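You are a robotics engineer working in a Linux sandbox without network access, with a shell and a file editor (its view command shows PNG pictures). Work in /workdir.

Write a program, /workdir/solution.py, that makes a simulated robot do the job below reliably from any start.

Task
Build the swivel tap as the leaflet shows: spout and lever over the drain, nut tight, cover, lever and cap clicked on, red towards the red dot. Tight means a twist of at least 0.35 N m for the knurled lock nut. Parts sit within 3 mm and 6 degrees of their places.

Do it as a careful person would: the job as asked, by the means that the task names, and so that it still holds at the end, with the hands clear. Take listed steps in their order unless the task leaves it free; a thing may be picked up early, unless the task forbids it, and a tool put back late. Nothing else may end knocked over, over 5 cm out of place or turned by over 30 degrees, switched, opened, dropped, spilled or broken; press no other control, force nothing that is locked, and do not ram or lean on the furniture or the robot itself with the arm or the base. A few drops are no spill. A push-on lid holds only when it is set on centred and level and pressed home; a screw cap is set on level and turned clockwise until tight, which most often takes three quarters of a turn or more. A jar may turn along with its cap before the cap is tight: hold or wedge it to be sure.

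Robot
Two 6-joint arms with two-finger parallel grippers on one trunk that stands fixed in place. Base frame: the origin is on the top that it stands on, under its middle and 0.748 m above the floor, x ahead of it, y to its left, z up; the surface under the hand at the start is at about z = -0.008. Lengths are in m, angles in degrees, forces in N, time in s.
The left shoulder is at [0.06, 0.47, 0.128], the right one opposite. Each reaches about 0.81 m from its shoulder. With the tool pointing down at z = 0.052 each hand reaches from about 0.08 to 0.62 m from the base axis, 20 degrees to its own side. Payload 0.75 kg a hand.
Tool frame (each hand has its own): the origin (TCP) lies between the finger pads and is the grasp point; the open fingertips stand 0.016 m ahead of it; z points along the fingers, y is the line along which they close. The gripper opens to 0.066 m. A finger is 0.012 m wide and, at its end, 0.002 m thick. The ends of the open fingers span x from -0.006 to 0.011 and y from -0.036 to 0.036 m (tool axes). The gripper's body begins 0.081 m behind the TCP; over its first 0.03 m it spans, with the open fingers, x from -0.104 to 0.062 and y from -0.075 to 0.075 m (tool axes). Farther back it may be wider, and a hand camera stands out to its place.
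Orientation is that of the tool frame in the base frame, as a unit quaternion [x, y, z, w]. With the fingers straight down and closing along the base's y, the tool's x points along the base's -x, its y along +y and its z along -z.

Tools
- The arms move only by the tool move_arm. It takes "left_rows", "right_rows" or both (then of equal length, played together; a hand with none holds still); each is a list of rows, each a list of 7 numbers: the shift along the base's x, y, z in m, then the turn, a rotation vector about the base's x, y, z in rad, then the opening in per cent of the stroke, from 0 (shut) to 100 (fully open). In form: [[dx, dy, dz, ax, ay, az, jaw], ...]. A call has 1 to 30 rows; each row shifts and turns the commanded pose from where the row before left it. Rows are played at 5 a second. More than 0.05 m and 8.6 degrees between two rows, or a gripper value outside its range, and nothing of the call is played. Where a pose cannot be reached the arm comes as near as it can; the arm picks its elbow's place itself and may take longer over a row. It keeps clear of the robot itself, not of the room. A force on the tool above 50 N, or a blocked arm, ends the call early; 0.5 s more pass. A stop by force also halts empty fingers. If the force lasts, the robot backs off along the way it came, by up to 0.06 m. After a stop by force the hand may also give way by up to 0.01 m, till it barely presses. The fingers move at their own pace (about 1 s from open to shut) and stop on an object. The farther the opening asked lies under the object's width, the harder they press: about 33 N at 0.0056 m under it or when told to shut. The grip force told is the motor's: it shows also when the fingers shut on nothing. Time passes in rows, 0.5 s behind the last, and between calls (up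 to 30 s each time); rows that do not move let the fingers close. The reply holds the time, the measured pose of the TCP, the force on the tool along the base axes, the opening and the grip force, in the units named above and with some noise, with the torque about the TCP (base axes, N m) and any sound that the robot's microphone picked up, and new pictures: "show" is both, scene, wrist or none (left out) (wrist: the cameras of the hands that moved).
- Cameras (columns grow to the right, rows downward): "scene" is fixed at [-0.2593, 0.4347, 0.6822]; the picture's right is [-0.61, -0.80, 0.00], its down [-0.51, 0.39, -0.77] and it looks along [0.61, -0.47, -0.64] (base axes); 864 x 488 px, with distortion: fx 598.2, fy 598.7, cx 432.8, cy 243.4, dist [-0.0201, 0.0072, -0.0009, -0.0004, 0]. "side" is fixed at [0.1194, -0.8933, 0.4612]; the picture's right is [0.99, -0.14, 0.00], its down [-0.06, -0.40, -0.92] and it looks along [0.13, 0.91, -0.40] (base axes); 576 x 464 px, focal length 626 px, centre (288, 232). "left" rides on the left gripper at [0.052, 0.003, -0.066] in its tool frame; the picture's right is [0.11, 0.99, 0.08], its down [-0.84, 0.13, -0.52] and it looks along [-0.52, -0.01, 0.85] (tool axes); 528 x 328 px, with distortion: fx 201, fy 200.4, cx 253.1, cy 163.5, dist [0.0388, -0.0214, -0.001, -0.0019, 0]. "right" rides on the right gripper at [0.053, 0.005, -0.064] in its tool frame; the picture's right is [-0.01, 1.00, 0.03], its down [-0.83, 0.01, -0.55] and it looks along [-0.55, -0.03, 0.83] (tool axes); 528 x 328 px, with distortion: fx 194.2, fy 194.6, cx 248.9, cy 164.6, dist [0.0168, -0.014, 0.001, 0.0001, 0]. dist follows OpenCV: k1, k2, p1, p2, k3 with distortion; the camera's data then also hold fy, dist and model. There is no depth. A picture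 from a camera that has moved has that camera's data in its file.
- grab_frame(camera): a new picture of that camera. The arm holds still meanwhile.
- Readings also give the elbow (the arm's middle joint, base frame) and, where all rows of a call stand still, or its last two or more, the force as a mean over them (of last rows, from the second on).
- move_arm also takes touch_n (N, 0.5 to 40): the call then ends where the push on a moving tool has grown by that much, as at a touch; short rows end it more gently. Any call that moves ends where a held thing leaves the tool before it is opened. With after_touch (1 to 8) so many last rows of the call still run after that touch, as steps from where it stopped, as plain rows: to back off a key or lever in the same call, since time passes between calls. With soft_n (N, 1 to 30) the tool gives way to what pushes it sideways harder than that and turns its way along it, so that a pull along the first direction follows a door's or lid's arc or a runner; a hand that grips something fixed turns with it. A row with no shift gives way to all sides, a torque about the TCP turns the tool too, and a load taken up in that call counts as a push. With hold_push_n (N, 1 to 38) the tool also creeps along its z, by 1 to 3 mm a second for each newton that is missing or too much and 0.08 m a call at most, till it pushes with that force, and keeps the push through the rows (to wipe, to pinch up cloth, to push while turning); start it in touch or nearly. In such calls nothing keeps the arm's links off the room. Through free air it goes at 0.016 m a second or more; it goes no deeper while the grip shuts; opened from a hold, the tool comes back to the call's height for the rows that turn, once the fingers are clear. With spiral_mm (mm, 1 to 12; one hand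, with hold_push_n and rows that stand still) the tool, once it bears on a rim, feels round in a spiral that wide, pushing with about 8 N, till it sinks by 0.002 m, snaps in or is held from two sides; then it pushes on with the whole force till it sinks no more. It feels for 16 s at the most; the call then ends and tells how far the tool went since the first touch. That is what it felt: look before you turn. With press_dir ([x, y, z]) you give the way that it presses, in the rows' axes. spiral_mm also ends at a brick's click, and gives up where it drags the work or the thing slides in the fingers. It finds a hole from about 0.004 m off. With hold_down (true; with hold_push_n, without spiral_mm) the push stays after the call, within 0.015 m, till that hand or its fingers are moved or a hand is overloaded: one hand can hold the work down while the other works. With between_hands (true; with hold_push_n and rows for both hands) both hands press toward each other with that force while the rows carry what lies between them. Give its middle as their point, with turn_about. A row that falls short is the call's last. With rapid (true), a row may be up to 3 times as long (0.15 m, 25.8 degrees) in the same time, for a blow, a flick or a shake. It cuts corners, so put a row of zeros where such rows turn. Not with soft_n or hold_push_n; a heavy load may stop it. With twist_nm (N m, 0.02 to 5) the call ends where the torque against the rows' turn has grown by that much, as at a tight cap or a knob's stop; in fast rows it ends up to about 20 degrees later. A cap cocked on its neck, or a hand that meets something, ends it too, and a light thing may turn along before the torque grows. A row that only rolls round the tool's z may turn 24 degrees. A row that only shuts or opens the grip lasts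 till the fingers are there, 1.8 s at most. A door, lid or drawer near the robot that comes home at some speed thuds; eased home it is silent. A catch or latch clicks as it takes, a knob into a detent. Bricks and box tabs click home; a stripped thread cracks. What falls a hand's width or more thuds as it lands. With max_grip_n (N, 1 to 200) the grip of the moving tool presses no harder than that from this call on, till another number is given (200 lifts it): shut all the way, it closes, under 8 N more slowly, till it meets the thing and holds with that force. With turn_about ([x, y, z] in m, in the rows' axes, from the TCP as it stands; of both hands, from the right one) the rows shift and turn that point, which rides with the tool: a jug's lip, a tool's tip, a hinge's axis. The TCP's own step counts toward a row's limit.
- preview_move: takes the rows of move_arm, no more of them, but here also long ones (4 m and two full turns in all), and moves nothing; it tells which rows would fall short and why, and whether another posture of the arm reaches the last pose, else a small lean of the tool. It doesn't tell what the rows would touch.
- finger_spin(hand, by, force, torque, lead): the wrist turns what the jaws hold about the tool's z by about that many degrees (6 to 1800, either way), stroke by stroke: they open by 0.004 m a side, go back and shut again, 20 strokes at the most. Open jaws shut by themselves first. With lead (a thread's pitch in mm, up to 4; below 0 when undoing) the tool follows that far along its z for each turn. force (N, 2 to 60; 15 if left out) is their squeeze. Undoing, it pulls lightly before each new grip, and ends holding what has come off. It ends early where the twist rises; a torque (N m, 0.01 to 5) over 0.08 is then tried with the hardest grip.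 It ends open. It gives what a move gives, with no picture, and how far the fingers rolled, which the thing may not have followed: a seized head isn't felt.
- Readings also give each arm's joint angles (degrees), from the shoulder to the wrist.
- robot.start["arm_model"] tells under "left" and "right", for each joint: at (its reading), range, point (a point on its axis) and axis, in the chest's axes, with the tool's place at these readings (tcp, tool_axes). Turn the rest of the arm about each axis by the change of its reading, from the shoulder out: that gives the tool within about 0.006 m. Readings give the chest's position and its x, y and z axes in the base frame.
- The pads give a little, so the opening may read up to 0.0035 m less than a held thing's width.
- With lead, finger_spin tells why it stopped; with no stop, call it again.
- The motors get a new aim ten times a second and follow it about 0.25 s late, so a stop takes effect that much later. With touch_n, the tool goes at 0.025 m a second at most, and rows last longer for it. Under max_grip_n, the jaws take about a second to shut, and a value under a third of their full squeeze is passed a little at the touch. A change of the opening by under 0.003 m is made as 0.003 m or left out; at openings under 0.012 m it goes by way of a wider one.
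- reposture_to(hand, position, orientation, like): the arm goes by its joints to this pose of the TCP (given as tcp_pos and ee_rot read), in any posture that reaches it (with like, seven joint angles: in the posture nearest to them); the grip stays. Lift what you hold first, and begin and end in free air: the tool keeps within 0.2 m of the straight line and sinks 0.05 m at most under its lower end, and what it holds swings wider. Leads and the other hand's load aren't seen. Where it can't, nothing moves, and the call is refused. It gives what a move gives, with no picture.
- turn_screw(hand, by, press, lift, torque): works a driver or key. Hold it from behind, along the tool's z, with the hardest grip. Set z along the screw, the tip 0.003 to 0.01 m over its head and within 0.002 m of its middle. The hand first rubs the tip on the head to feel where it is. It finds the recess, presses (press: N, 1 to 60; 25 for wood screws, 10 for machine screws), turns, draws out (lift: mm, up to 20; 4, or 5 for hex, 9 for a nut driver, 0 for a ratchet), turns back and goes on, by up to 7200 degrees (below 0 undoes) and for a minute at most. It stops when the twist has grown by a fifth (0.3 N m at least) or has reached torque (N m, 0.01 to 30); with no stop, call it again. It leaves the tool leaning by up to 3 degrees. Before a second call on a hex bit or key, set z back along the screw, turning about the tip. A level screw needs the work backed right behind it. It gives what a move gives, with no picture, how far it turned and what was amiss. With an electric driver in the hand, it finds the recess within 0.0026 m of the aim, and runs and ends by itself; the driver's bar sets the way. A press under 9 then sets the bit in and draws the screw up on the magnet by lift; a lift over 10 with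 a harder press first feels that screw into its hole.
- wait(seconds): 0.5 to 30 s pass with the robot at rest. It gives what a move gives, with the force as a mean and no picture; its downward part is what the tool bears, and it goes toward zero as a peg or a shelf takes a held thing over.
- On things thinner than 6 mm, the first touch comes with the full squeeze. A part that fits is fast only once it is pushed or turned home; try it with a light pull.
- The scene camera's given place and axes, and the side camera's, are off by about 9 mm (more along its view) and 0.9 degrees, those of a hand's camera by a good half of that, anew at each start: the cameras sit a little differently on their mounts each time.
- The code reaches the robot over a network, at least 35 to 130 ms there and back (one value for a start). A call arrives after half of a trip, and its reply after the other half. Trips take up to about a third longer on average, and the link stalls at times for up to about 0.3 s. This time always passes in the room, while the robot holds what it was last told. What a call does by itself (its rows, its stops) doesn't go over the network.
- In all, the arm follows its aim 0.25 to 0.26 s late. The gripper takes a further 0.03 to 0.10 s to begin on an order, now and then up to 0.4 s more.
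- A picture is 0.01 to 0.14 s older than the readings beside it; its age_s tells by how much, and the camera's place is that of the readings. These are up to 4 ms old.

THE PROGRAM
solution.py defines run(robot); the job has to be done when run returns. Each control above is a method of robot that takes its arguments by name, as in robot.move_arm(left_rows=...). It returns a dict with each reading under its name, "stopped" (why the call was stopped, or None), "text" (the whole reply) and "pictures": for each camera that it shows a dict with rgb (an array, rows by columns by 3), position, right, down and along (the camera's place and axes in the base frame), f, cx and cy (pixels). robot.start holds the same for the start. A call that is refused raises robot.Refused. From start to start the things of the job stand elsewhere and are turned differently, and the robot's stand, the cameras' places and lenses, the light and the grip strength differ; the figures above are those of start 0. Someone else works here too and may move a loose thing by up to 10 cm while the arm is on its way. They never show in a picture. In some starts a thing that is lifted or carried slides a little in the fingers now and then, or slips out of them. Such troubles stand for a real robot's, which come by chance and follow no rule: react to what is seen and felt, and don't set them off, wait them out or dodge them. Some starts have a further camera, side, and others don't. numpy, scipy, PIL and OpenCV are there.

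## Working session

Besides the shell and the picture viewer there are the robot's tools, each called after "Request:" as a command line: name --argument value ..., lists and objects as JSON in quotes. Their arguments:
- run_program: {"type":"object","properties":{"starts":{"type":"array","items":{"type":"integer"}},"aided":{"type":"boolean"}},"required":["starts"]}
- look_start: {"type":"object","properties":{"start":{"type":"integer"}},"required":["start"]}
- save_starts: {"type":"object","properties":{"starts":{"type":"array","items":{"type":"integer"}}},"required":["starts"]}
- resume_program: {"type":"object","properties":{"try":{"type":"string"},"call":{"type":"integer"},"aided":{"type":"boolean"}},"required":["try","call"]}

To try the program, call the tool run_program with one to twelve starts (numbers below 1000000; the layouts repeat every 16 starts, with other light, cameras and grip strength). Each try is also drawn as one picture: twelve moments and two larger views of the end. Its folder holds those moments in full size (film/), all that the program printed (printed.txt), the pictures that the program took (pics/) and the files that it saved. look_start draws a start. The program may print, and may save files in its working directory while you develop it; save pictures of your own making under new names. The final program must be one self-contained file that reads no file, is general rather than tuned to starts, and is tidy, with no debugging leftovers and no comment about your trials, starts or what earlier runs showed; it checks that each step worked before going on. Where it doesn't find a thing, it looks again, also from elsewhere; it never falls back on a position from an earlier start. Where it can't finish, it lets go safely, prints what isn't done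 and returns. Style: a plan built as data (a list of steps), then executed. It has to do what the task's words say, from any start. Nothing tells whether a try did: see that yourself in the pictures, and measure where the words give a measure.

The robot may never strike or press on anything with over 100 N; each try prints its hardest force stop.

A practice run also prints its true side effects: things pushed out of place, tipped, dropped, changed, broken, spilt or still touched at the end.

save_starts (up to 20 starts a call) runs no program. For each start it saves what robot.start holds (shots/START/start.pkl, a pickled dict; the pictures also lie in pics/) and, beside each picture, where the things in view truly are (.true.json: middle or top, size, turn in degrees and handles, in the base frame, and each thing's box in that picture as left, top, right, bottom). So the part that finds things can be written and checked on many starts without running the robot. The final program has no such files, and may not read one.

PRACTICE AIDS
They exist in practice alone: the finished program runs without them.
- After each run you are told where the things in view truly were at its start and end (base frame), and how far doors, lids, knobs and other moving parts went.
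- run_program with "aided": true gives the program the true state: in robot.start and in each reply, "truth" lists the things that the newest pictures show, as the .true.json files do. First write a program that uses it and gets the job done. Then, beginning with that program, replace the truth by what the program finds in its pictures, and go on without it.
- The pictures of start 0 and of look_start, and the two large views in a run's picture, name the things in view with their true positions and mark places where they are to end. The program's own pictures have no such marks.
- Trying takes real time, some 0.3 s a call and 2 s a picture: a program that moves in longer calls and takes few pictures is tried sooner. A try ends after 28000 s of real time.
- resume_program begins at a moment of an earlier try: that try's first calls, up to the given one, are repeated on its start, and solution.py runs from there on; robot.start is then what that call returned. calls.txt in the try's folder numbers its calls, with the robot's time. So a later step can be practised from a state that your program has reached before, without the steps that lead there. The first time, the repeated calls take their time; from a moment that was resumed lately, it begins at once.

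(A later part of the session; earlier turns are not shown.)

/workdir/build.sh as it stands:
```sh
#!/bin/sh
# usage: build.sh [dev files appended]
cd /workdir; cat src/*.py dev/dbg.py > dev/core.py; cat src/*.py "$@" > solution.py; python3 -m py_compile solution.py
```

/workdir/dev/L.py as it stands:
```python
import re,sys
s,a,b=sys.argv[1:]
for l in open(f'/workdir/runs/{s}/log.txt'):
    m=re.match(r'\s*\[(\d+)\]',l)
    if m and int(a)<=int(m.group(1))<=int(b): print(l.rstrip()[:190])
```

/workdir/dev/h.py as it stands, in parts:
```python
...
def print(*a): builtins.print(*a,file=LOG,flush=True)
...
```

View /workdir/pics/m1.png

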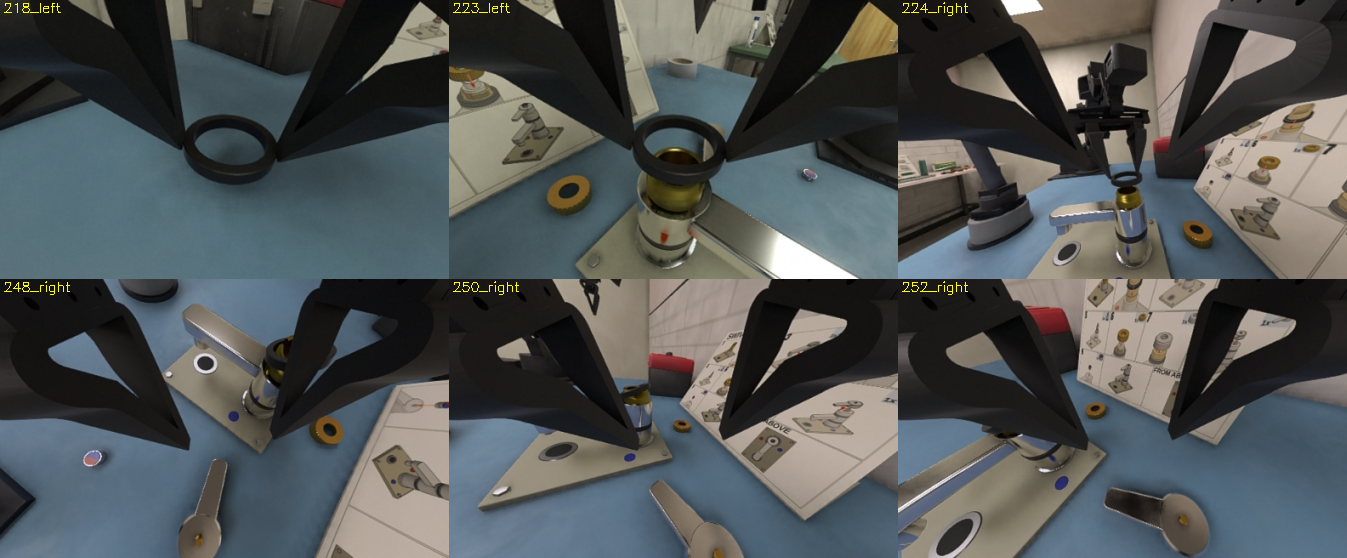

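View /workdir/pics/m2.png

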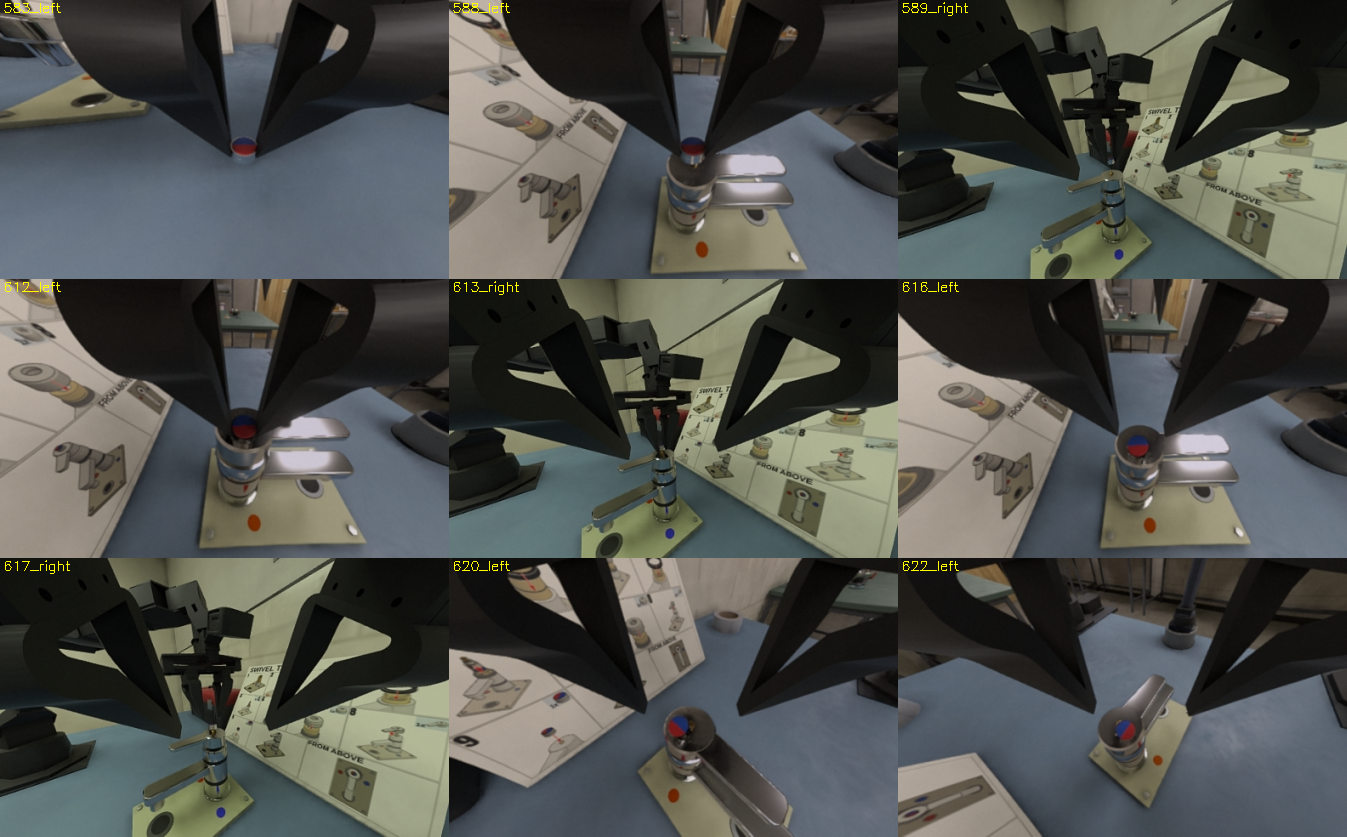

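```bash
cd /workdir && cp solution.py release_054.py && ./build.sh dev/dbg.py dev/h.py; sed -n 205,300p src/20_shapes.py
```

```text
PLATE_THICKNESS = 10.0
DOT = np.array([-20.0, 48.0, 0.2])
DRAIN = np.array([-118.0, 0.0, 2.0])

PLATE = Shape(
    "plate",
    [mirrored(line((-155, 69.5, 0), (44, 69.5, 0), 5), arc(8.8, DOT[2], *DOT[:2])),
     line((-159.6, -64, 0), (-159.6, 64, 0), 5), line((49, -64, 0), (49, 64, 0), 5),
     arc(14.7, DRAIN[2], DRAIN[0], pitch=3), arc(21.9, 0.5, DRAIN[0], pitch=4),
     arc(26.9, 35.8, pitch=4), arc(15.5, 102.5, span=(-160, 160))],
    [Block((-159.6, -69.5, -PLATE_THICKNESS), (49, 69.5, 0)), Tube(33, 0, 4, outlined=False),
     Tube(26.9, 0, 35.8, outlined=False), Tube(20.45, 36, 88), Tube(18, 88, 102.5, 15.5, False)])
RING = Shape(
    "slide ring", [arc(27, 7.7), arc(21, 7.7), arc(27, 0.5), arc(21, 0.5)], [Tube(27, 0, 7.7, 21)],
    Grip(54, 1.5))
SPOUT = Shape(
    "spout",
    [arc(26.8, 40), arc(21, 40), mirrored(line((-30, 14.2, 35.8), (-125, 14.2, 35.8), 4)),
     line((-133.3, -8, 35.8), (-133.3, 8, 35.8))],
    [Tube(27, 0, 40, 21, False), Block((-133.5, -14.4, 19.8), (-23, 14.4, 35.8)),
     Block((-128, -9, 0), (-108, 9, 19.8))],
    Grip(28.8, 17, out=46), keyed=True,
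    underside=[arc(26.8, 0), arc(21, 0), arc(10, 1, -118), line((27, 0, 1), (27, 0, 39)),
               mirrored(line((-30, 14.2, 19.8), (-125, 14.2, 19.8), 3))])
CARTRIDGE = Shape(
    "cartridge",
    [arc(14.1, 0), arc(15.1, 12.4), arc(15.1, 34.2), arc(10.7, 45.8),
     line((-4, -4, 60), (-4, 4, 60), 1), line((4, -4, 60), (4, 4, 60), 1),
     line((-18.5, -3, 28.5), (-18.5, 3, 28.5), 1),
     mirrored(line((-4, 4, 60), (4, 4, 60), 1), line((-15.5, 3, 28.5), (-18.5, 3, 28.5), 1),
              line((-4, 4, 47), (-4, 4, 59), 1.5), line((4, 4, 47), (4, 4, 59), 1.5),
              line((-18.5, 3, 22), (-18.5, 3, 28), 1.5))],
    [Tube(15.1, 3, 34.2), Tube(10.7, 34.2, 45.8), Block((-4, -4, 45.8), (4, 4, 60)),
     Block((-18.5, -3, 21), (-15, 3, 28.5)), Tube(14.1, 0, 3, outlined=False)],
    Grip(21, 35.5), keyed=True)
NUT = Shape(
    "lock nut", [arc(22.6, 15), arc(10.75, 15, pitch=1.5), arc(22.6, 0)],
    [Tube(22.6, 0, 15, 18), Tube(20, 12.2, 15, 10.75, False)], Grip(46, 2), underside=[arc(18, 0)])
COVER = Shape(
    "cover", [arc(26.5, 0), arc(11, 25, pitch=1.2)],
    [Tube(26.5, 0, 18.2, 24), Dome(26.5, 18.2, 24.4, 11)], Grip(54, 4), underside=[arc(24, 0)])
LEVER = Shape(
    "lever",
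    [arc(22.9, 22, span=(-140, 140)), arc(25, 19.6, span=(-140, 140), pitch=4), arc(25, 0),
     arc(3.9, 26.3, pitch=1.5), mirrored(line((-25, 11.3, 21.8), (-81, 11.3, 21), 3)),
     line((-87.2, -7, 21), (-87.2, 7, 21))],
    [Tube(25, 0, 19.6), Tube(22.9, 19.6, 22, outlined=False), Tube(3, 22, 28, outlined=False),
     Block((-87.2, -11.9, 15), (-22, 11.9, 21))],
    Grip(50, 4), keyed=True,
    underside=[arc(4.8, 0, pitch=1.5), mirrored(line((-26, 11.6, 15), (-81, 11.6, 15), 3))])
CAP = Shape(
    "cap",
    [arc(9.45, 8.2, pitch=1.5), arc(9.5, 0, pitch=1.5), line((-7.5, 0, 9.4), (7.5, 0, 9.4), 0.8)],
    [Tube(9.5, 0, 8.2), Tube(6, 8.2, 9.5, outlined=False)], Grip(19, 2), keyed=True,
    underside=[arc(4, 0, pitch=1)])
KIT = [RING, RING, NUT, COVER, SPOUT, CARTRIDGE, CAP, LEVER]


def hand_skin(width):
    """Points on the fingers, the camera, the gripper's body and the wrist, in the tool frame."""
    finger = np.vstack([lattice(np.linspace(0.356 * z - 7, 12.4 - 0.19 * z, 3),
                                [0, min(9.5 - 0.467 * z, 35)], [z])
                        for z in (16, 8, 0, -10, -25, -40, -60)]) + [0, width / 2 / MM, 0]
    blocks = [Block((35, -22, -80), (75, 22, -58)), Block((-104, -75, -96), (62, 75, -81))]
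    wrist = [arc(45, z, pitch=30)[:, :3] for z in (-130, -170, -210, -240)]
    return np.vstack([finger, finger * [1, -1, 1], *[b.skin() for b in blocks], *wrist]) * MM


def finger_blocks(width):
    """Both fingers as solids in the tool frame."""
    y = width / 2 / MM
    spans = [(z, sorted([side * y, side * (y + 9.5 - 0.467 * z)]))
             for z in (6, -6, -20, -36, -54) for side in (-1, 1)]
    blocks = [Block((0.356 * z - 7, low, z), (12.4 - 0.19 * z, high, 0.87 * z + 11))
              for z, (low, high) in spans]
    return Shape("fingers", [], blocks)


def finger_shape(width):
    """The straight outlines of both fingers in the tool frame, at an opening of width metres."""
    y = width / 2 / MM
    edges = [line((9.54, y + 0.53, 14), (17.0, y + 18.73, -25), 1.5)]
    if width > 25 * MM:
        edges += [line((8, y - 0.2, 15), (0, y - 0.2, 15), 1.3),
                  line((-1, y - 0.2, 15), (-18.8, y + 4.66, -35), 1.8)]
    return Shape("fingers", [mirrored(*edges)], [])


def finger_outlines(width):
    """Polygons in the tool frame that cover the fingers as their own camera sees them."""
    corners = np.array([(-23.5, 6, -48), (-1, -0.2, 15), (9.2, -0.2, 15), (19.5, 25.5, -39),
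                        (21, 70, -38), (-10, 70, -60)]) * MM + [0, width / 2, 0]
    outline = np.vstack([np.linspace(a, b, 12) for a, b in zip(corners, corners[1:])])
    return outline, outline * [1, -1, 1]
```

Request:
run_program --starts '[404,413]' --aided true

```text
start 404: the program ran to its end; ended at 1121 s after 597 calls; force stops 0; side effects: none; picture: runs/055_start404/film.png
truly, at the start (base frame, m): slide ring middle [0.157, -0.034, 0.001], turned 33.0 degrees; chrome spout middle [0.234, 0.309, 0.016], turned 168.0 degrees; slide ring middle [0.319, 0.325, 0.001], turned 128.0 degrees; tap cartridge middle [0.478, 0.081, 0.025], turned 133.0 degrees; knurled lock nut middle [0.375, -0.282, 0.004], turned -115.0 degrees; dome cover middle [0.322, -0.098, 0.008], turned -18.0 degrees; tap lever middle [0.402, 0.156, 0.01], turned -36.0 degrees; index cap middle [0.139, -0.089, 0.001], turned -19.0 degrees; leaflet middle [0.658, -0.009, 0.138], turned -92.0 degrees; plumbing toolbox lid middle [0.699, 0.439, 0.16], turned to -0.0 degrees (shut 0.0, open 105.0)
truly, at the end (base frame, m): slide ring middle [0.403, 0.044, 0.088], turned -123.0 degrees; chrome spout middle [0.353, 0.048, 0.065], turned -95.0 degrees; slide ring middle [0.403, 0.044, 0.043], turned -117.0 degrees; tap cartridge middle [0.402, 0.044, 0.102], turned -95.0 degrees; knurled lock nut middle [0.403, 0.044, 0.103], turned -177.0 degrees; dome cover middle [0.403, 0.044, 0.103], turned 7.0 degrees; tap lever middle [0.374, 0.047, 0.13], turned -96.0 degrees; index cap middle [0.403, 0.044, 0.143], turned -96.0 degrees
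truly, parts that move: plumbing toolbox lid turns from 0 (shut) to 105 (open) degrees: -0 at the start, -0 to -0 on the way, -0 at the end
TROUBLE 561 the left arm cannot reach [0.405 0.04  0.174]
calls 596 t 903
   TRUE ring z34.2, spout z40.6 a0 t1, cartridge z71.7 a0, ring z82.5, cover z91.0, nut z95.3, lever z117.9 a-1, cap z141.4 a-1

start 413: the program ran to its end; ended at 1107 s after 539 calls; force stops 0; side effects: none; picture: runs/055_start413/film.png
truly, at the start (base frame, m): slide ring middle [0.18, 0.024, -0.004], turned 6.0 degrees; chrome spout middle [0.338, 0.231, 0.012], turned 177.0 degrees; slide ring middle [0.17, 0.187, -0.004], turned -39.0 degrees; tap cartridge middle [0.206, -0.499, 0.022], turned -99.0 degrees; knurled lock nut middle [0.441, -0.067, 0.0], turned -15.0 degrees; dome cover middle [0.022, -0.266, 0.004], turned -49.0 degrees; tap lever middle [0.342, -0.256, 0.006], turned -160.0 degrees; index cap middle [0.187, -0.294, -0.003], turned 104.0 degrees; leaflet middle [0.6, -0.111, 0.123], turned -96.0 degrees; plumbing toolbox lid middle [0.576, 0.373, 0.148], turned to -0.0 degrees (shut 0.0, open 105.0); plumbing toolbox middle [0.577, 0.373, 0.05], turned -107.0 degrees
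truly, at the end (base frame, m): slide ring middle [0.324, -0.093, 0.041], turned 94.0 degrees; chrome spout middle [0.271, -0.091, 0.064], turned -91.0 degrees; slide ring middle [0.323, -0.093, 0.088], turned -138.0 degrees; tap cartridge middle [0.322, -0.092, 0.103], turned -91.0 degrees; knurled lock nut middle [0.324, -0.092, 0.104], turned 43.0 degrees; dome cover middle [0.324, -0.092, 0.104], turned 129.0 degrees; tap lever middle [0.293, -0.092, 0.133], turned -90.0 degrees; index cap middle [0.324, -0.092, 0.147], turned -93.0 degrees; plumbing toolbox lid middle [0.576, 0.373, 0.148], turned to -0.0 degrees (shut 0.0, open 105.0); plumbing toolbox middle [0.577, 0.373, 0.05], turned -107.0 degrees; leaflet middle [0.6, -0.111, 0.123], turned -96.0 degrees
truly, parts that move: plumbing toolbox lid turns from 0 (shut) to 105 (open) degrees: -0 at the start, -0 to -0 on the way, -0 at the end
calls 538 t 875
   TRUE ring z35.0, spout z41.1 a1 t1, cartridge z72.7 a1, ring z82.8, cover z91.0, nut z95.0, lever z118.4 a2, cap z141.8 a-1
```

```bash
cd /workdir/dev && grep "==" ../runs/055_start404/log.txt | tr '\n' ';'; echo; grep "==" ../runs/055_start413/log.txt| tr '\n' ';'; echo; a=$(grep "== cap" ../runs/055_start404/log.txt | head -1 | tr -d '[' | cut -d']' -f1); python3 L.py 055_start404 $a 590 | grep -v " tap \|  own" | cut -c1-150
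```

```text
[66] == slide ring left 1.65 True 0;[110] == spout left 1.68 True 0;[157] == slide ring left 1.11 True 0;[195] == cartridge left 6.28 True -10;[251] == lock nut right 3.85 True -20;[395] == cover left 3.89 True -20;[451] == lever left 1.55 True -10;[518] == cap left 1.83 True -10;
[66] == slide ring right 1.81 True 0;[112] == spout left 1.47 False 0;[130] == spout right 1.45 True 0;[175] == slide ring left 3.59 True -20;[212] == cartridge right 3.22 True 10;[254] == lock nut right 3.87 True 0;[351] == cover right 1.78 True 0;[398] == lever right 0.69 True 0;[460] == cap right 0.792 True 0;
[518] == cap left 1.83 True -10
[521] measure cap [7.3 -3.1 -5.3 | 0.0 0.0 -3.4] 0.82/82 lean 0.0 true-est [-4.  4.  4.] yaw 5 tilt 0
[523] measure cap [4.6 -3.2 -5.8 | 0.0 0.0 6.5] 0.91/82 lean 0.0 true-est [-5.  6.  5.] yaw -2 tilt 0
[529] closed [-0.2 -1.1 0.4 | -0.3 -0.0 -0.1] l w16.7 g32 F[ 0. -7.  1.]
[531] load cap [-1.5 0.3 1.5 | 0.0 0.1 -2.3] 0.87/45 lean 1.2 true-est [ 0.  2. -2.] yaw 0 tilt 1 l w16.7 g32 F[-0.  1. -2.]
[533] posts 19 0.251
[537] load cap [0.6 1.7 2.2 | 0.0 0.0 0.7] 0.70/99 lean 0.3 true-est [ 0.  1. -3.] yaw 0 tilt 1 l w16.7 g32 F[-2.  1. -2.]
[539] over [0.0 -0.3 1.7 | -0.1 0.1 -0.0] l w16.7 g32 F[ 2. -2. -1.]
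[540] touch [0.1 0.1 -2.3 | 0.0 0.2 -0.0] l w16.7 g32 F[ 6. -7.  1.]
[541] slid [0.0 0.3 -2.3 | 0.1 0.3 -0.0] l w16.7 g32 F[-3.  4. -3.]
[542] level [0.5 -0.1 -2.3 | 0.0 0.2 -0.0] l w16.7 g32 F[ 7. -7.  2.]
[543] in [0.3 0.6 -5.4 | -0.1 -0.0 0.2] l w16.7 g32 F[  8. -10.   5.]
[544] down 1.5 0 [0.3 0.4 1.8 | -0.6 -0.3 0.1] l w16.7 g32 F[ 8. -8.  6.] [0. 0. 0.]
[545] down 4.5 1 [0.7 0.8 1.9 | -0.4 -0.2 0.1] l w16.7 g32 F[-0. -1.  2.] [0. 0. 0.]
[546] down 7.5 2 [0.5 0.7 1.8 | -0.1 0.0 0.0] l w16.7 g32 F[ 3. -4.  7.] [0. 0. 0.]
[547] down 10.5 3 [0.5 0.7 1.7 | -0.3 -0.1 0.0] l w16.7 g32 F[ 5. -6. 11.] [0. 0. 0.]
[548] down 13.5 4 [0.4 0.7 1.6 | -0.2 -0.2 0.1] l w16.7 g32 F[ 5. -6. 15.] [0. 0. 0.]
[549] down 16.5 5 [0.3 0.6 1.6 | -0.3 -0.1 0.0] l w16.7 g32 F[ 6. -7. 17.] [0. 0. 0.]
   [550]>> heard: snap
[550] down 19.5 6 [0.4 0.2 0.7 | -0.3 -0.1 0.0] l w16.7 g32 F[ 6. -6. 18.] [0. 0. 0.]
[555] swing spout [-0.3 -0.3 -1.4 | 0.0 0.0 -0.3] 0.88/81 lean 0.0  1.19
[555] SEAT cap [0.2 -0.3 0.2 | 0.0 -0.0 1.4] 0.74/165 lean 0.0 true-est [ 0.  2. -2.] yaw -2 tilt 0
[560] swing spout [0.0 0.0 -0.2 | 0.0 -0.0 -0.0] 0.89/18 lean 0.0  0.902
[560] top cap [0.5 -0.6 -0.2 | 0.0 0.0 -0.0] 0.65/81 lean 0.0 true-est [-0.  2. -1.] yaw -1 tilt 0 143
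[560] twist -0.791 True
[569] swing spout [0.0 0.2 -0.3 | -0.0 0.0 0.3] 0.95/20 lean 0.0  0.852
[569] top cap [0.6 -0.5 -0.2 | 0.0 0.0 -0.0] 0.72/82 lean 0.0 true-est [-0.  2. -1.] yaw -1 tilt 0 143
[569] twist -0.609 True
[579] press 8 [0.2 -1.2 -0.4 | -0.2 -0.1 0.1] l w0.0 g24 F[ 6. -7. 11.]
[580] press 14.4 [0.1 -1.1 -0.4 | -0.1 -0.0 0.1] l w0.0 g25 F[-6.  6.  8.]
[581] press 20.8 [0.1 -1.0 -0.4 | -0.1 -0.0 0.1] l w0.0 g25 F[-2.  3. 17.]
[582] press 27.2 [0.1 -1.0 -0.5 | -0.1 0.1 0.1] l w0.0 g25 F[-6.  7. 18.]
[583] press 33.6 [0.0 -1.0 -0.5 | -0.0 -0.1 -0.0] l w0.0 g25 F[ 4. -4. 31.]
[584] press 40 [0.0 -1.0 -0.5 | -0.1 -0.0 -0.0] l w0.0 g25 F[-9. 11. 27.]
[589] swing spout [0.0 0.2 -0.3 | -0.0 0.0 -0.1] 0.90/20 lean 0.0  1.13
[589] top cap [1.1 -0.5 -0.1 | 0.0 0.0 -0.0] 0.63/81 lean 0.0 true-est [-1.  2. -2.] yaw -1 tilt 0 143
[589] twist -0.785 True
```

```bash
cd /workdir/dev && python3 L.py 055_start413 175 215 | grep -v " tap \|  own" | cut -c1-150
```

```text
[175] == slide ring left 3.59 True -20
[181] measure slide ring [1.3 0.2 -2.6 | 0.0 -0.0 0.0] 0.95/182 lean 0.0 true-est [-3. -1.  2.] yaw 0 tilt 0
[183] measure slide ring [1.9 0.7 -2.5 | 0.0 -0.0 0.0] 0.96/181 lean 0.1 true-est [-3. -1.  2.] yaw 0 tilt 0
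[185] closed [0.7 -0.1 0.5 | 0.0 -0.1 0.2] l w50.1 g33 F[-0.  0.  0.]
[187] load slide ring [4.9 2.9 -2.4 | 0.0 -0.1 -0.0] 0.92/154 lean 0.2 true-est [-2. -1.  2.] yaw 0 tilt 0 l w50.1 g33 F[0. 1. 0.]
[189] posts 25 0.259
[193] load slide ring [-0.0 -0.0 -0.0 | -0.1 0.0 0.0] 0.82/319 lean 0.1 true-est [-3. -2. -1.] yaw 0 tilt 0 l w50.1 g33 F[-5. 10. -4.]
[195] over [-1.2 1.3 4.2 | -7.1 -3.5 0.0] l w50.1 g33 F[ 3. -7.  0.]
[196] touch [-2.1 2.7 -4.3 | -7.0 -3.3 -0.1] l w50.1 g33 F[ 5. -8.  2.]
[197] slid [-0.1 -0.3 -0.5 | -7.4 -3.4 0.1] l w50.1 g33 F[-5. 12. -1.]
[198] level [0.4 -1.0 -3.3 | -0.5 -0.3 -0.1] l w50.1 g34 F[-6. 12. -2.]
[199] in [-1.2 0.9 -5.3 | -0.1 0.2 0.1] l w50.1 g33 F[ 4. -7.  3.]
[200] down 1.5 0 [0.0 0.5 8.3 | -0.2 -0.1 0.0] l w50.1 g32 F[ 4. -9.  2.] [0. 0. 0.]
[201] down 1.67 0 [0.0 0.5 4.7 | -0.2 -0.1 0.0] l w50.1 g33 F[ 3. -7.  2.] [0. 0. 0.]
[202] down 2.37 0 [0.3 -0.0 -0.4 | -0.5 -0.3 0.1] l w50.1 g33 F[  5. -12.   5.] [0. 0. 0.]
[203] down 2.35 0 [0.3 -0.0 -0.4 | -0.4 -0.3 -0.1] l w50.1 g33 F[ 4. -9.  2.] [0. 0. 0.]
[204] down 5 1 [0.3 -0.1 -0.4 | -0.5 -0.1 0.0] l w50.1 g32 F[  6. -13.   6.] [0. 0. 0.]
[207] load slide ring [-0.2 0.2 0.6 | -0.0 0.1 -0.0] 0.78/186 lean 0.5 true-est [-2. -2. -2.] yaw 0 tilt 2 l w50.1 g33 F[ 4. -5.  2.]
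[207] home? [-0.6 0.5 0.7 | -0.5 -0.0 -0.0] False
[211] swing spout [0.1 -0.5 -2.9 | 0.0 -0.0 -0.6] 0.65/86 lean 0.0  -0.338
[211] SEAT slide ring [-0.8 -0.2 0.6 | -0.0 -0.0 0.0] 0.72/232 lean 0.0 true-est [-3. -1. -3.] yaw 0 tilt 2
[212] == cartridge right 3.22 True 10
```

```bash
cd /workdir/dev && cat > t63.py <<'E'
import re,glob,numpy as np,collections
D=collections.defaultdict(list)
for f in sorted(glob.glob('/workdir/runs/04[5-9]_*/log.txt')+glob.glob('/workdir/runs/05*/log.txt')):
    cur=None
    for l in open(f):
        m=re.match(r'\[(\d+)\] == (.*) (left|right) (\S+) (\S+) (\S+)',l)
        if m: cur=dict(n=m[2],p=float(m[6]),ms=[],run=f.split('/')[-2],c=None); continue
        if cur is None: continue
        v=re.search(r'\[([-\d. ]+)\|',l)
        if '] measure' in l: cur['ms'].append([float(x) for x in v[1].split()])
        if '] closed' in l: cur['c']=[float(x) for x in v[1].split()]
        if '] load' in l and cur['c']:
            D[cur['n']].append((cur['ms'][0][2],cur['ms'][-1][2],cur['c'][2],*[float(x) for x in v[1].split()],cur['p'])); cur=None
import matplotlib
E
sed -i '$d' t63.py; cat >> t63.py <<'E'
for n,a in D.items():
    a=np.array(a); m=a[:,1]; z=a[:,5]; xy=np.hypot(a[:,3],a[:,4])
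    k=np.polyfit(m,z,1)
    print(f'{n:11s} n{len(a)} seen dz {m.mean():.1f}±{m.std():.1f} load dz {z.mean():.1f}±{z.std():.1f} [{z.min():.1f},{z.max():.1f}] xy mean {xy.mean():.1f} max {xy.max():.1f} corr {np.corrcoef(m,z)[0,1]:.2f} fit {k.round(2)} resid {(z-np.polyval(k,m)).std():.2f}  n(xy>3.5) {(xy>3.5).sum()} n(z<-1.5) {(z<-1.5).sum()} n(z>2.5) {(z>2.5).sum()}')
E
python3 t63.py
```

```text
slide ring  n49 seen dz 0.8±1.1 load dz 1.0±1.1 [-2.4,2.6] xy mean 0.9 max 5.7 corr 0.97 fit [0.97 0.24] resid 0.27  n(xy>3.5) 2 n(z<-1.5) 3 n(z>2.5) 1
spout       n54 seen dz 0.6±0.7 load dz 0.7±0.8 [-2.3,2.3] xy mean 0.8 max 2.9 corr 0.87 fit [1.11 0.04] resid 0.41  n(xy>3.5) 0 n(z<-1.5) 1 n(z>2.5) 0
cartridge   n28 seen dz 0.6±0.8 load dz 0.7±1.0 [-0.7,4.1] xy mean 0.5 max 1.4 corr 0.89 fit [1.18 0.07] resid 0.48  n(xy>3.5) 0 n(z<-1.5) 0 n(z>2.5) 1
lock nut    n27 seen dz 1.5±0.8 load dz 1.7±0.8 [0.1,3.7] xy mean 1.5 max 4.5 corr 0.88 fit [0.93 0.25] resid 0.38  n(xy>3.5) 1 n(z<-1.5) 0 n(z>2.5) 3
cover       n26 seen dz 1.0±1.1 load dz 1.6±0.9 [-0.2,3.3] xy mean 1.5 max 2.9 corr 0.44 fit [0.36 1.21] resid 0.79  n(xy>3.5) 0 n(z<-1.5) 0 n(z>2.5) 3
lever       n32 seen dz 1.2±1.1 load dz 1.7±0.9 [-1.0,3.3] xy mean 1.3 max 3.5 corr 0.70 fit [0.59 0.95] resid 0.67  n(xy>3.5) 0 n(z<-1.5) 0 n(z>2.5) 6
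cap         n27 seen dz -1.6±2.2 load dz 1.5±1.7 [-3.3,4.2] xy mean 2.0 max 5.6 corr 0.23 fit [0.17 1.76] resid 1.66  n(xy>3.5) 6 n(z<-1.5) 2 n(z>2.5) 7
```

```bash
cd /workdir/dev && cat > t63.py <<'E'
import re,glob,numpy as np,collections
D=collections.defaultdict(list)
for f in sorted(glob.glob('/workdir/runs/04[5-9]_*/log.txt')+glob.glob('/workdir/runs/05*/log.txt')):
    cur=None
    for l in open(f):
        m=re.match(r'\[(\d+)\] == (.*) (left|right) (\S+) (\S+) (\S+)',l)
        if m: cur=dict(n=m[2],p=float(m[6]),ms=[],run=f.split('/')[-2],c=None,l=[]) if m[5]=='True' else None; continue
        if 'TROUBLE' in l: cur=None
        if cur is None: continue
        v=re.search(r'\[([-\d. ]+)\|',l)
        if '] measure' in l: cur['ms'].append([float(x) for x in v[1].split()])
        if '] closed' in l: cur['c']=[float(x) for x in v[1].split()]
        if '] load' in l and cur['c']:
            cur['l'].append([float(x) for x in v[1].split()])
            if len(cur['l'])==2:
                D[cur['n']].append((cur['ms'][0][2],cur['ms'][-1][2],cur['c'][2],cur['l'][0][2],cur['l'][1][2],cur['p'],int(cur['run'].split('start')[1]))); cur=None
for n,a in D.items():
    a=np.array(a); m=a[:,1]; z=a[:,3]+a[:,4]
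    k=np.polyfit(m,z,1)
    print(f'{n:11s} n{len(a)} seen {m.mean():.1f}±{m.std():.1f} 2nd {a[:,4].mean():.1f}±{a[:,4].std():.1f} total {z.mean():.1f}±{z.std():.1f} [{z.min():.1f},{z.max():.1f}] corr {np.corrcoef(m,z)[0,1]:.2f} fit {k.round(2)} resid {(z-np.polyval(k,m)).std():.2f} closed {a[:,2].mean():.1f}±{a[:,2].std():.1f}')
    print('    low:',[(int(r[6]),round(r[3]+r[4]-r[2],1),int(r[5])) for r in a.tolist() if r[3]+r[4]-r[2]<-0.9])
E
python3 t63.py; cat ../src/50_calib.py; sed -n 1,94p ../src/40_arm.py
```

```text
slide ring  n48 seen 0.8±1.1 2nd 0.1±0.4 total 1.1±1.0 [-2.4,2.8] corr 0.90 fit [0.83 0.43] resid 0.44 closed 0.5±0.5
    low: [(310, -1.9, 0), (413, -2.9, -20)]
spout       n25 seen 0.4±0.9 2nd -0.3±0.4 total 0.3±1.1 [-3.1,2.0] corr 0.90 fit [ 1.12 -0.16] resid 0.47 closed 0.2±0.4
    low: [(305, -1.6, 10), (310, -3.8, 0), (404, -1.1, 0)]
cartridge   n28 seen 0.6±0.8 2nd -0.3±1.3 total 0.4±1.7 [-4.7,4.0] corr 0.70 fit [ 1.49 -0.44] resid 1.18 closed 0.3±0.4
    low: [(203, -4.9, 0), (312, -1.1, -10), (319, -3.9, -20)]
lock nut    n25 seen 1.5±0.8 2nd -0.4±0.6 total 1.3±0.7 [0.6,3.4] corr 0.53 fit [0.46 0.6 ] resid 0.58 closed 0.4±0.5
    low: [(413, -1.2, 0)]
cover       n25 seen 1.0±1.1 2nd -0.9±1.5 total 0.6±1.6 [-4.7,2.4] corr 0.15 fit [0.23 0.34] resid 1.60 closed 0.3±0.4
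    low: [(308, -3.6, -20), (316, -1.5, 10), (404, -5.3, -20)]
lever       n27 seen 1.3±1.1 2nd -0.2±1.2 total 1.6±1.2 [-1.5,4.8] corr 0.01 fit [0.01 1.63] resid 1.23 closed -0.1±0.6
    low: [(413, -2.0, 0)]
cap         n27 seen -1.6±2.2 2nd 0.3±1.3 total 1.8±1.7 [-1.8,4.7] corr -0.01 fit [-0.01  1.8 ] resid 1.74 closed 0.2±0.9
    low: [(307, -2.0, 10), (308, -1.4, -10)]
# ---------------------------------------------------------------- calibration

OFFSET_SPREAD = np.array([1.5, 1.0, 1.5, 4.0, 4.0, 4.0]) * DEG


def whitener(covariance):
    return np.linalg.inv(np.linalg.cholesky(covariance))


def carried_over(covariance, pose):
    """The covariance of a step taken in the frame of pose, as one taken in the outer frame."""
    axes = pose[:3, :3]
    change = np.block([[axes, np.cross(pose[:3, 3], axes.T).T], [np.zeros((3, 3)), axes]])
    return change @ covariance @ change.T


class Calibration:
    """The plate's pose and size, joint offsets and camera mounts that explain all sightings."""

    def __init__(self, arms):
        self.arms, self.plate = arms, None
        self.sightings = []
        self.mounts = {}

    def add_fingers(self, arm, views):
        fit = fit_mount(views, arm.told_mount)
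        if fit.share > 0.5:
            arm.mount = inverse(fit.thing.pose)
            covariance = 4 * len(views) * fit.covariance + np.diag(spread(0.15, 0.1) ** 2)
        else:
            arm.mount, covariance = arm.told_mount, np.diag(spread(6, 0.6) ** 2)
        self.mounts[arm] = arm.mount, whitener(covariance)

    def add_plate(self, view, fit):
        seen = inverse(view.pose) @ fit.thing.pose
        play = carried_over(np.diag(spread(0.3, 0.1) ** 2), inverse(seen))
        self.sightings.append((view.arm, view.joints, seen[:3, 3] / fit.thing.unit, seen[:3, :3],
                               whitener(4 * fit.covariance + play)))

    def solve(self):
        def adopt(values):
            self.plate = Thing(PLATE, frame(values[:3], about_z(values[3])), values[4] * MM)
            for arm, own in zip(self.arms, values[5:].reshape(-1, 15)):
                arm.offsets, arm.shift = own[:6].copy(), own[6:9].copy()
                arm.mount = self.mounts[arm][0] @ step_pose(own[9:])

        def misses(values):
            adopt(values)
            terms = [[(values[4] - 1) / 0.08, values[2] / 0.02]]
            for arm, own in zip(self.arms, values[5:].reshape(-1, 15)):
                terms += [own[:6] / OFFSET_SPREAD, own[6:9] / (3 * MM),
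                          self.mounts[arm][1] @ own[9:]]
            for arm, joints, place, axes, weight in self.sightings:
                seen = arm.tool_at(joints) @ arm.mount @ frame(place * self.plate.unit, axes)
                miss = weight @ pose_step(inverse(seen) @ self.plate.pose)
                terms.append(miss / (1 + miss @ miss / 25) ** 0.3)
            return np.concatenate(terms)

        start = [self.plate.position, [heading(self.plate.pose), self.plate.unit / MM]]
        for arm in self.arms:
            start += [arm.offsets, arm.shift, pose_step(inverse(self.mounts[arm][0]) @ arm.mount)]
        adopt(least_squares(misses, np.concatenate(start), x_scale=0.01, max_nfev=40).x)


# ---------------------------------------------------------------- arms

UPPER_ARM, ELBOW_SET = np.hypot(0.3, 0.06), np.arctan2(0.06, 0.3)
FOREARM, HAND = 0.3, 0.1998
JOINT_LOW = np.array([-170, -95, 30, -100, 12, -171]) * DEG
JOINT_HIGH = np.array([170, 67, 165, 100, 123, 171]) * DEG
FRICTION = np.array([0.33, 0.6, 0.38, 0.18, 0.1, 0.36]) * DEG  # how far a joint trails its aim
STICKING = np.array([0.24, 0.55, 0.22, 0.08, 0.03, 0.26]) * DEG  # the same for a small nudge
STIFFNESS = np.array([43.0, 265.0, 227.0, 78.0, 37.0, 10.0])  # N m a radian
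STROKE = 0.066


class Blocked(Trouble):
    """A move ended early."""


def sag(joints):
    """How far gravity draws the joints from their aim."""
    upper, fore = np.sin(joints[1] + ELBOW_SET), np.sin(joints[1] + joints[2])
    return np.array([0, 1.1 * upper + 0.56 * fore, 0.5 * fore, 0, 0, 0]) * DEG


class Arm:
    """One arm. Joints are as its motors read them; tool poses are corrected by the calibration."""

    def __init__(self, robot, name):
        self.robot, self.name = robot, name
        start = robot.start
        self.shoulder = np.add(start["arm_model"][name]["point"][1], start["chest position"])
        self.offsets, self.shift = np.zeros(6), np.zeros(3)
        self.lead = np.zeros(6)  # how far the aim is ahead of each joint, within its friction
        self.jaw = 100.0
        self.load = None  # what it holds, with its pose in the tool frame
        self.snapped = False
        self.gentle = False  # whether the squeeze is limited
        self.mishaps = []  # tool poses at which something went wrong
        self.take_in(start)
        self.told_mount = inverse(self.chain(self.joints)) @ View(start["pictures"][name]).pose
        self.mount = self.told_mount

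    def chain(self, joints):
        waist = about_z(joints[0])
        upper = waist @ about_y(joints[1] + ELBOW_SET)
        fore = waist @ about_y(joints[1] + joints[2])
        hand = fore @ about_z(joints[3]) @ about_y(joints[4]) @ about_z(joints[5])
        reach = upper[:, 2] * UPPER_ARM + fore[:, 2] * FOREARM + hand[:, 2] * HAND
        return frame(self.shoulder + reach, hand)

    def unchain(self, pose):
        wrist = pose[:3, 3] - pose[:3, 2] * HAND - self.shoulder
        cosine = (wrist @ wrist - UPPER_ARM ** 2 - FOREARM ** 2) / (2 * UPPER_ARM * FOREARM)
        bend = np.arccos(np.clip(cosine, -1, 1))
        waist = np.arctan2(wrist[1], wrist[0])
        upper = (np.arctan2(length(wrist[:2]), wrist[2])
                 - np.arctan2(FOREARM * np.sin(bend), UPPER_ARM + FOREARM * np.cos(bend)))
        hand = (about_z(waist) @ about_y(upper + bend)).T @ pose[:3, :3]
        return np.array([waist, upper - ELBOW_SET, bend + ELBOW_SET,
                         np.arctan2(hand[1, 2], hand[0, 2]), np.arccos(np.clip(hand[2, 2], -1, 1)),
                         np.arctan2(hand[2, 1], -hand[2, 0])])

    def tool_at(self, joints):
        return frame(self.shift) @ self.chain(joints + self.offsets)

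    def joints_for(self, tool):
        joints = self.unchain(frame(-self.shift) @ tool) - self.offsets
        return np.r_[joints[:5], wrap(joints[5])]

    def room(self, tool):
        """How far the joints stay from their limits at that pose; below zero it is out of reach."""
        joints = self.joints_for(tool)
        return min((joints - JOINT_LOW).min(), (JOINT_HIGH - joints).min())

    def bearing(self, place):
        """Level axes whose x points from the shoulder toward place."""
        return about_z(np.arctan2(place[1] - self.shoulder[1], place[0] - self.shoulder[0]))

    def within_reach(self, tool):
        """That pose, with the fingers leaning outward as far as it takes to reach it."""
        lean_out = turn(-DEG * self.bearing(tool[:3, 3])[:, 1])
        for _ in range(25):
            if self.joints_for(tool)[2] < JOINT_LOW[2]:
                tool = frame(tool[:3, 3], lean_out @ tool[:3, :3])
        return tool

    @property
    def tool(self):
        return self.tool_at(self.joints)

    @property
    def held(self):
        return self.load.at(self.tool @ self.load.pose)

    @property
    def fingers(self):
```

```bash
cd /workdir && cat dev/dbg.py state.sh | cut -c1-220; cat src/60_cell.py
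```

```text
import pickle, time, os
np.set_printoptions(precision=4,suppress=True,linewidth=200)
REC=None
class Rec:
    """records every call"""
    def __init__(s,robot):
        global REC; REC=s
        s._r=robot; s.start=robot.start; s.Refused=robot.Refused; s.log=[('start',{},robot.start)]; s.truth=robot.start.get('truth') or []; s.n0=0
    def __getattr__(s,n):
        def f(**k):
            assert len(s.log)<1400,'too many calls'
            r=getattr(s._r,n)(**k); s.log.append((n,k,r))
            if r.get('truth'): s.truth=r['truth']
            e=' | '.join(l for l in r['text'].split('\n') if not l.startswith(('left_','right_','chest','time_s','taken')) and 'joints allow' not in l and 'mean' not in l and 'stops so far' not in l)
            if e: print(f'   [{s.count()}]>>',e[:400])
            return r
        return f
    def count(s): return s.n0+len(s.log)-1
    def save(s): pickle.dump(s.log,open('rec.pkl','wb'))
OFFS={'chrome spout':54.2,'tap lever':31.6,'tap cartridge':1.8}
def true_pose(t,unit):
    R=about_z((t['yaw']+90)*DEG); p=np.array(t['centre'])+R[:,0]*OFFS.get(t['name'],0)*unit; p[2]=t['foot_top_z'][0]
    return frame(p,R)
SHAPES={'slide ring':RING,'chrome spout':SPOUT,'tap cartridge':CARTRIDGE,'knurled lock nut':NUT,'dome cover':COVER,'tap lever':LEVER,'index cap':CAP}
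def true_things(truth,unit): return [Thing(SHAPES[t['name']],true_pose(t,unit),unit) for t in truth if t['name'] in SHAPES]
def six(g): return '[%.1f %.1f %.1f | %.1f %.1f %.1f]'%tuple(g/spread(1,1))
def truth_of(thing):
    L=[t for t in (REC.truth if REC else []) if SHAPES.get(t['name']) is thing.shape]
    if not L: return ''
    t=min(L,key=lambda t:length(true_pose(t,thing.unit)[:3,3]-thing.position)); P=true_pose(t,thing.unit)
    return 'true-est %s yaw %.0f tilt %s'%(np.round((P[:3,3]-thing.position)/MM),wrap(heading(P)-heading(thing.pose))/DEG*thing.shape.keyed,t['tilt'])
def trace(*a):
    o=[]
    for i,x in enumerate(a):
        if isinstance(x,Fit): o.append(f'{six(gap(a[i-1].pose,x.thing.pose))} {x.share:.2f}/{x.shown} lean {lean(x.thing.pose)/DEG:.1f} {truth_of(x.thing)}')
        elif isinstance(x,Thing): o.append(x.shape.name)
        elif isinstance(x,Arm): o.append(f'{x.name[0]} w{x.width*1000:.1f} g{x.squeeze:.0f} F{np.round(x.force)}')
        elif isinstance(x,np.ndarray) and x.shape==(6,): o.append(six(x))
        elif isinstance(x,float): o.append('%.3g'%x)
        else: o.append(str(x))
    print(f'[{REC.count() if REC else 0}]',*o)
class _P(pickle.Pickler):
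    def persistent_id(s,o):
        if isinstance(o,Rec): return 'REC'
        if isinstance(o,(Shape,type)):
            for k,v in globals().items():
                if v is o and (isinstance(o,Shape) or o.__module__==Shape.__module__): return k
class _U(pickle.Unpickler):
    def persistent_load(s,k): return globals()[k]
def checkpoint(cell,*more,quiet=False):
    _P(open(f'cp_{REC.count()}.pkl','wb')).dump((cell,more,REC.count(),list(REC.start['pictures'])))
    print('checkpoint',REC.count(),more[0])
def restore():
    import base64,io,zlib
    cell,more,REC.n0,names=_U(io.BytesIO(zlib.decompress(base64.b64decode(STATE)))).load(); REC.start=dict(REC.start,pictures=dict.fromkeys(names)); return cell,more
STATE=None
#!/bin/sh
# usage: state.sh runs/NNN/cp_X.pkl  -> appends the state to solution.py
python3 -c "
import base64,zlib,sys
print('STATE=',base64.b64encode(zlib.compress(open(sys.argv[1],'rb').read())))" $1 >> /workdir/solution.py
# ---------------------------------------------------------------- the work place

DOWN = np.diag([-1.0, 1.0, -1.0])
SURVEY = [(0.30, 0.45, -90), (0.38, 0.30, 0), (0.26, 0.30, 0), (0.16, 0.30, -90),
          (0.13, 0.20, 0), (0.24, 0.18, -90)]  # x, y and heading of the left hand
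PLATE_VIEWS = [(0, 40, 0, 0.40), (0, 20, 25, 0.31), (-70, 20, 0, 0.28), (-140, 25, 0, 0.28),
               (0, 10, 0, 0.27), (140, 25, 0, 0.28), (70, 20, 0, 0.28), (0, 20, -25, 0.31)]
WHOLE_TABLE = (-0.08, -0.62), (0.64, 0.62)


def hand_axes(arm, place, roll, outward=0.0, sideways=0.0):
    """Fingers down over place, rolled and leaning with respect to the line from the shoulder."""
    return arm.bearing(place) @ turn([sideways, -outward, 0]) @ about_z(roll) @ DOWN


def viewpoint(arm, target, axes, distance):
    """The tool pose with these axes whose camera sees target past the fingertips."""
    sight = np.array([-0.2, 0.0, 0.98]) * distance
    return frame(target - axes @ (arm.mount[:3, 3] + sight), axes)


class Cell:
    """The arms and what is known of the things around them."""

    def __init__(self, robot):
        self.robot = robot
        self.arms = [Arm(robot, "left"), Arm(robot, "right")]
        self.stand = [Thing(POLE, frame(), MM)]
        self.stand += [Thing(ARM_FOOT, frame(arm.shoulder * [1, 1, 0]), MM) for arm in self.arms]
        self.plate = self.table = self.lost_at = None
        self.red_side = 1
        self.loose, self.built = [], []

    @property
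    def things(self):
        return [self.plate, *self.built, *self.loose]

    @property
    def level(self):
        """The height of the table top."""
        return self.plate.position[2] - PLATE_THICKNESS * self.plate.unit

    def clearance(self, points, but=()):
        """For each set of points, the gap to the nearest known thing."""
        gaps = [thing.distance(points) for thing in self.things + self.stand if thing not in but]
        return np.min(gaps, 0).min(-1)

    def is_free(self, points):
        return not self.table or (self.clearance(points) > 20 * MM and np.maximum(
            self.table.distance(points), points[:, 2] - 0.22).min() > 0)

    def lack_of_room(self, arm, path):
        """By how much the hand comes too near to things along these joint values."""
        skin = arm.skin()
        points = np.array([to_world(arm.tool_at(joints), skin) for joints in path])
        gaps = np.minimum(self.clearance(points), points[..., 2].min(1) - self.table.level)
        over = np.maximum(self.table.distance(points), points[..., 2] - 0.22).min(1)
        return max(min(22 * MM, 0.8 * gaps[0], 0.8 * gaps[-1]) - gaps.min(), 8 * MM - gaps.min(),
                   min(0, over[0], over[-1]) - 15 * MM - over.min())

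    def travel(self, arm, goal):
        """Takes the hand to goal: up as far as needed, across and down.

        Where the direct way is barred, the arm swings round before or after it stretches.
        """
        if not self.table:
            return arm.follow(arm.sweep(arm.joints, arm.joints_for(goal), 30 * MM))
        start, best = arm.tool, None
        for route, height in itertools.product(range(3), np.arange(0.09, 0.33, 0.035)):
            ends = [arm.within_reach(raised(pose, max(height - pose[2, 3], 0)))
                    for pose in (start, goal)]
            if best and min(map(arm.room, ends)) < -3 * DEG:
                continue
            first, last = map(arm.joints_for, ends)
            corner = [[], [np.r_[last[0], first[1:]]], [np.r_[first[0], last[1:]]]][route]
            stops = [first, *corner, last]
            path = sum((arm.sweep(a, b, 30 * MM) for a, b in zip(stops, stops[1:])), [])
            lack = self.lack_of_room(arm, [first, *path])
            if not best or lack < best[0] - 3 * MM * bool(route):
                best = lack, ends, path
            if best[0] <= 0:
                break
        _, ends, path = best
        arm.follow(arm.straight(start, ends[0], 20 * MM) + path
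                   + arm.straight(ends[1], goal, 20 * MM))

    def back_away(self, arm):
        """Lifts a hand that is too near the robot itself the way that gives it the most room."""
        def room(tool):
            return min(thing.distance(to_world(tool, arm.skin())).min() for thing in self.stand)

        if room(arm.tool) < 10 * MM:
            ways = lattice((-30, 0, 30), (-30, 0, 30), [30]) * MM
            goals = [frame(way) @ arm.tool for way in ways]
            arm.move(max(goals, key=lambda goal: room(goal) + min(arm.room(goal), 0)))

    def park(self, arm):
        goal = frame((0.27, np.sign(arm.shoulder[1]) * 0.46, 0.28), DOWN)
        if length(gap(arm.tool, goal)[:3]) > 30 * MM:
            self.travel(arm, goal)

    def clear(self):
        """Takes both hands well away from the tap."""
        for arm in self.arms:
            self.travel(arm, frame((0.28, np.sign(arm.shoulder[1]) * 0.29, 0.29), DOWN))

    def other(self, arm):
        return self.arms[arm is self.arms[0]]

    def nearer_arm(self, place):
        return min(self.arms, key=lambda arm: length(arm.shoulder - place))

    def nearer_hand(self, place):
        return min(self.arms, key=lambda arm: length((arm.tool[:3, 3] - place)[:2]))

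    def on_axis(self, height):
        """The pose on the tap's axis that many nominal millimetres over the plate."""
        return raised(self.plate.pose, height * self.plate.unit)

    @property
    def top(self):
        """The height of the tap as built so far."""
        return max(thing.world(UP * thing.shape.height)[2] for thing in [self.plate, *self.built])

    @property
    def spout(self):
        return next((thing for thing in self.built if thing.shape is SPOUT), None)

    @property
    def swing(self):
        """The angle by which the spout on the tap points past the drain."""
        return heading(inverse(self.plate.pose) @ self.spout.pose) if self.spout else 0

    @property
    def snapped(self):
        return any(arm.snapped for arm in self.arms)

    def fixed_views(self):
        names = [name for name in ("scene", "side") if name in self.robot.start["pictures"]]
        return [View(self.robot.grab_frame(camera=name)["pictures"][name]) for name in names]

    def look_over(self, arm, stations):
        """Views of an arm's own half of the table."""
        side, views = np.sign(arm.shoulder[1]), []
        for x, y, yaw in stations:
            self.travel(arm, frame((x, side * y, 0.26), about_z(side * yaw * DEG) @ DOWN))
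            views.append(arm.look())
        return views

    def look_at(self, arm, place, angles):
        """Views of one place from several sides."""
        views = []
        for roll, outward, sideways, distance in angles:
            for farther, more in itertools.product((0, 0.04, 0.08), range(0, 40, 5)):
                axes = hand_axes(arm, place, roll * DEG, (outward + more) * DEG, sideways * DEG)
                goal = viewpoint(arm, place, axes, distance + farther)
                goal[2, 3] = max(goal[2, 3], 0.1 if self.table else 0.19)
                if arm.room(goal) > 3 * DEG and self.is_free(to_world(goal, arm.skin())):
                    self.travel(arm, goal)
                    views.append(arm.look())
                    break
        return views

    def survey(self):
        """Finds the plate, calibrates the arms on it and finds the parts."""
        for arm in self.arms:
            self.park(arm)
        fixed, views = self.fixed_views(), []
        calibration = Calibration(self.arms)
        for arm in self.arms:
            own = self.look_over(arm, SURVEY)
            calibration.add_fingers(arm, own)
            for view in own:
                arm.correct(view)
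            plates = (found[0].thing for found in map(find_plate, fixed + own) if found)
            calibration.plate = calibration.plate or next(plates, None)
            if not calibration.plate:
                raise Trouble("the plate with the tap's body is not in view")
            middle = calibration.plate.world([-50, 0, 0]) * [1, 1, 0]
            views += own + self.look_at(arm, middle, PLATE_VIEWS)
            self.park(arm)
        sides = []
        for view in views:
            if found := find_plate(view):
                calibration.add_plate(view, found[0])
                sides.append(found[1])
        calibration.solve()
        self.plate, self.red_side = calibration.plate, np.sign(sum(sides))
        for view in views:
            view.arm.correct(view)
        self.take_stock(views, WHOLE_TABLE)
        self.table = Table(views, self.level, self.things)

    def take_stock(self, views, area):
        """Adds those parts of the kit that are missing and show in the views."""
        pool, chart = Pool(views), Chart(*area, 2 * MM)
        for least, shape in itertools.product((0.35, 0.25), KIT):
            if [thing.shape for thing in self.things].count(shape) < KIT.count(shape):
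                found = pool.candidates(shape, chart, self.level, self.plate.unit,
                                        self.things + self.stand)
                merit, part = best_of(found)
                trace("stock", shape.name, float(merit), part and truth_of(part))
                if merit > least:
                    self.loose.append(part)
```

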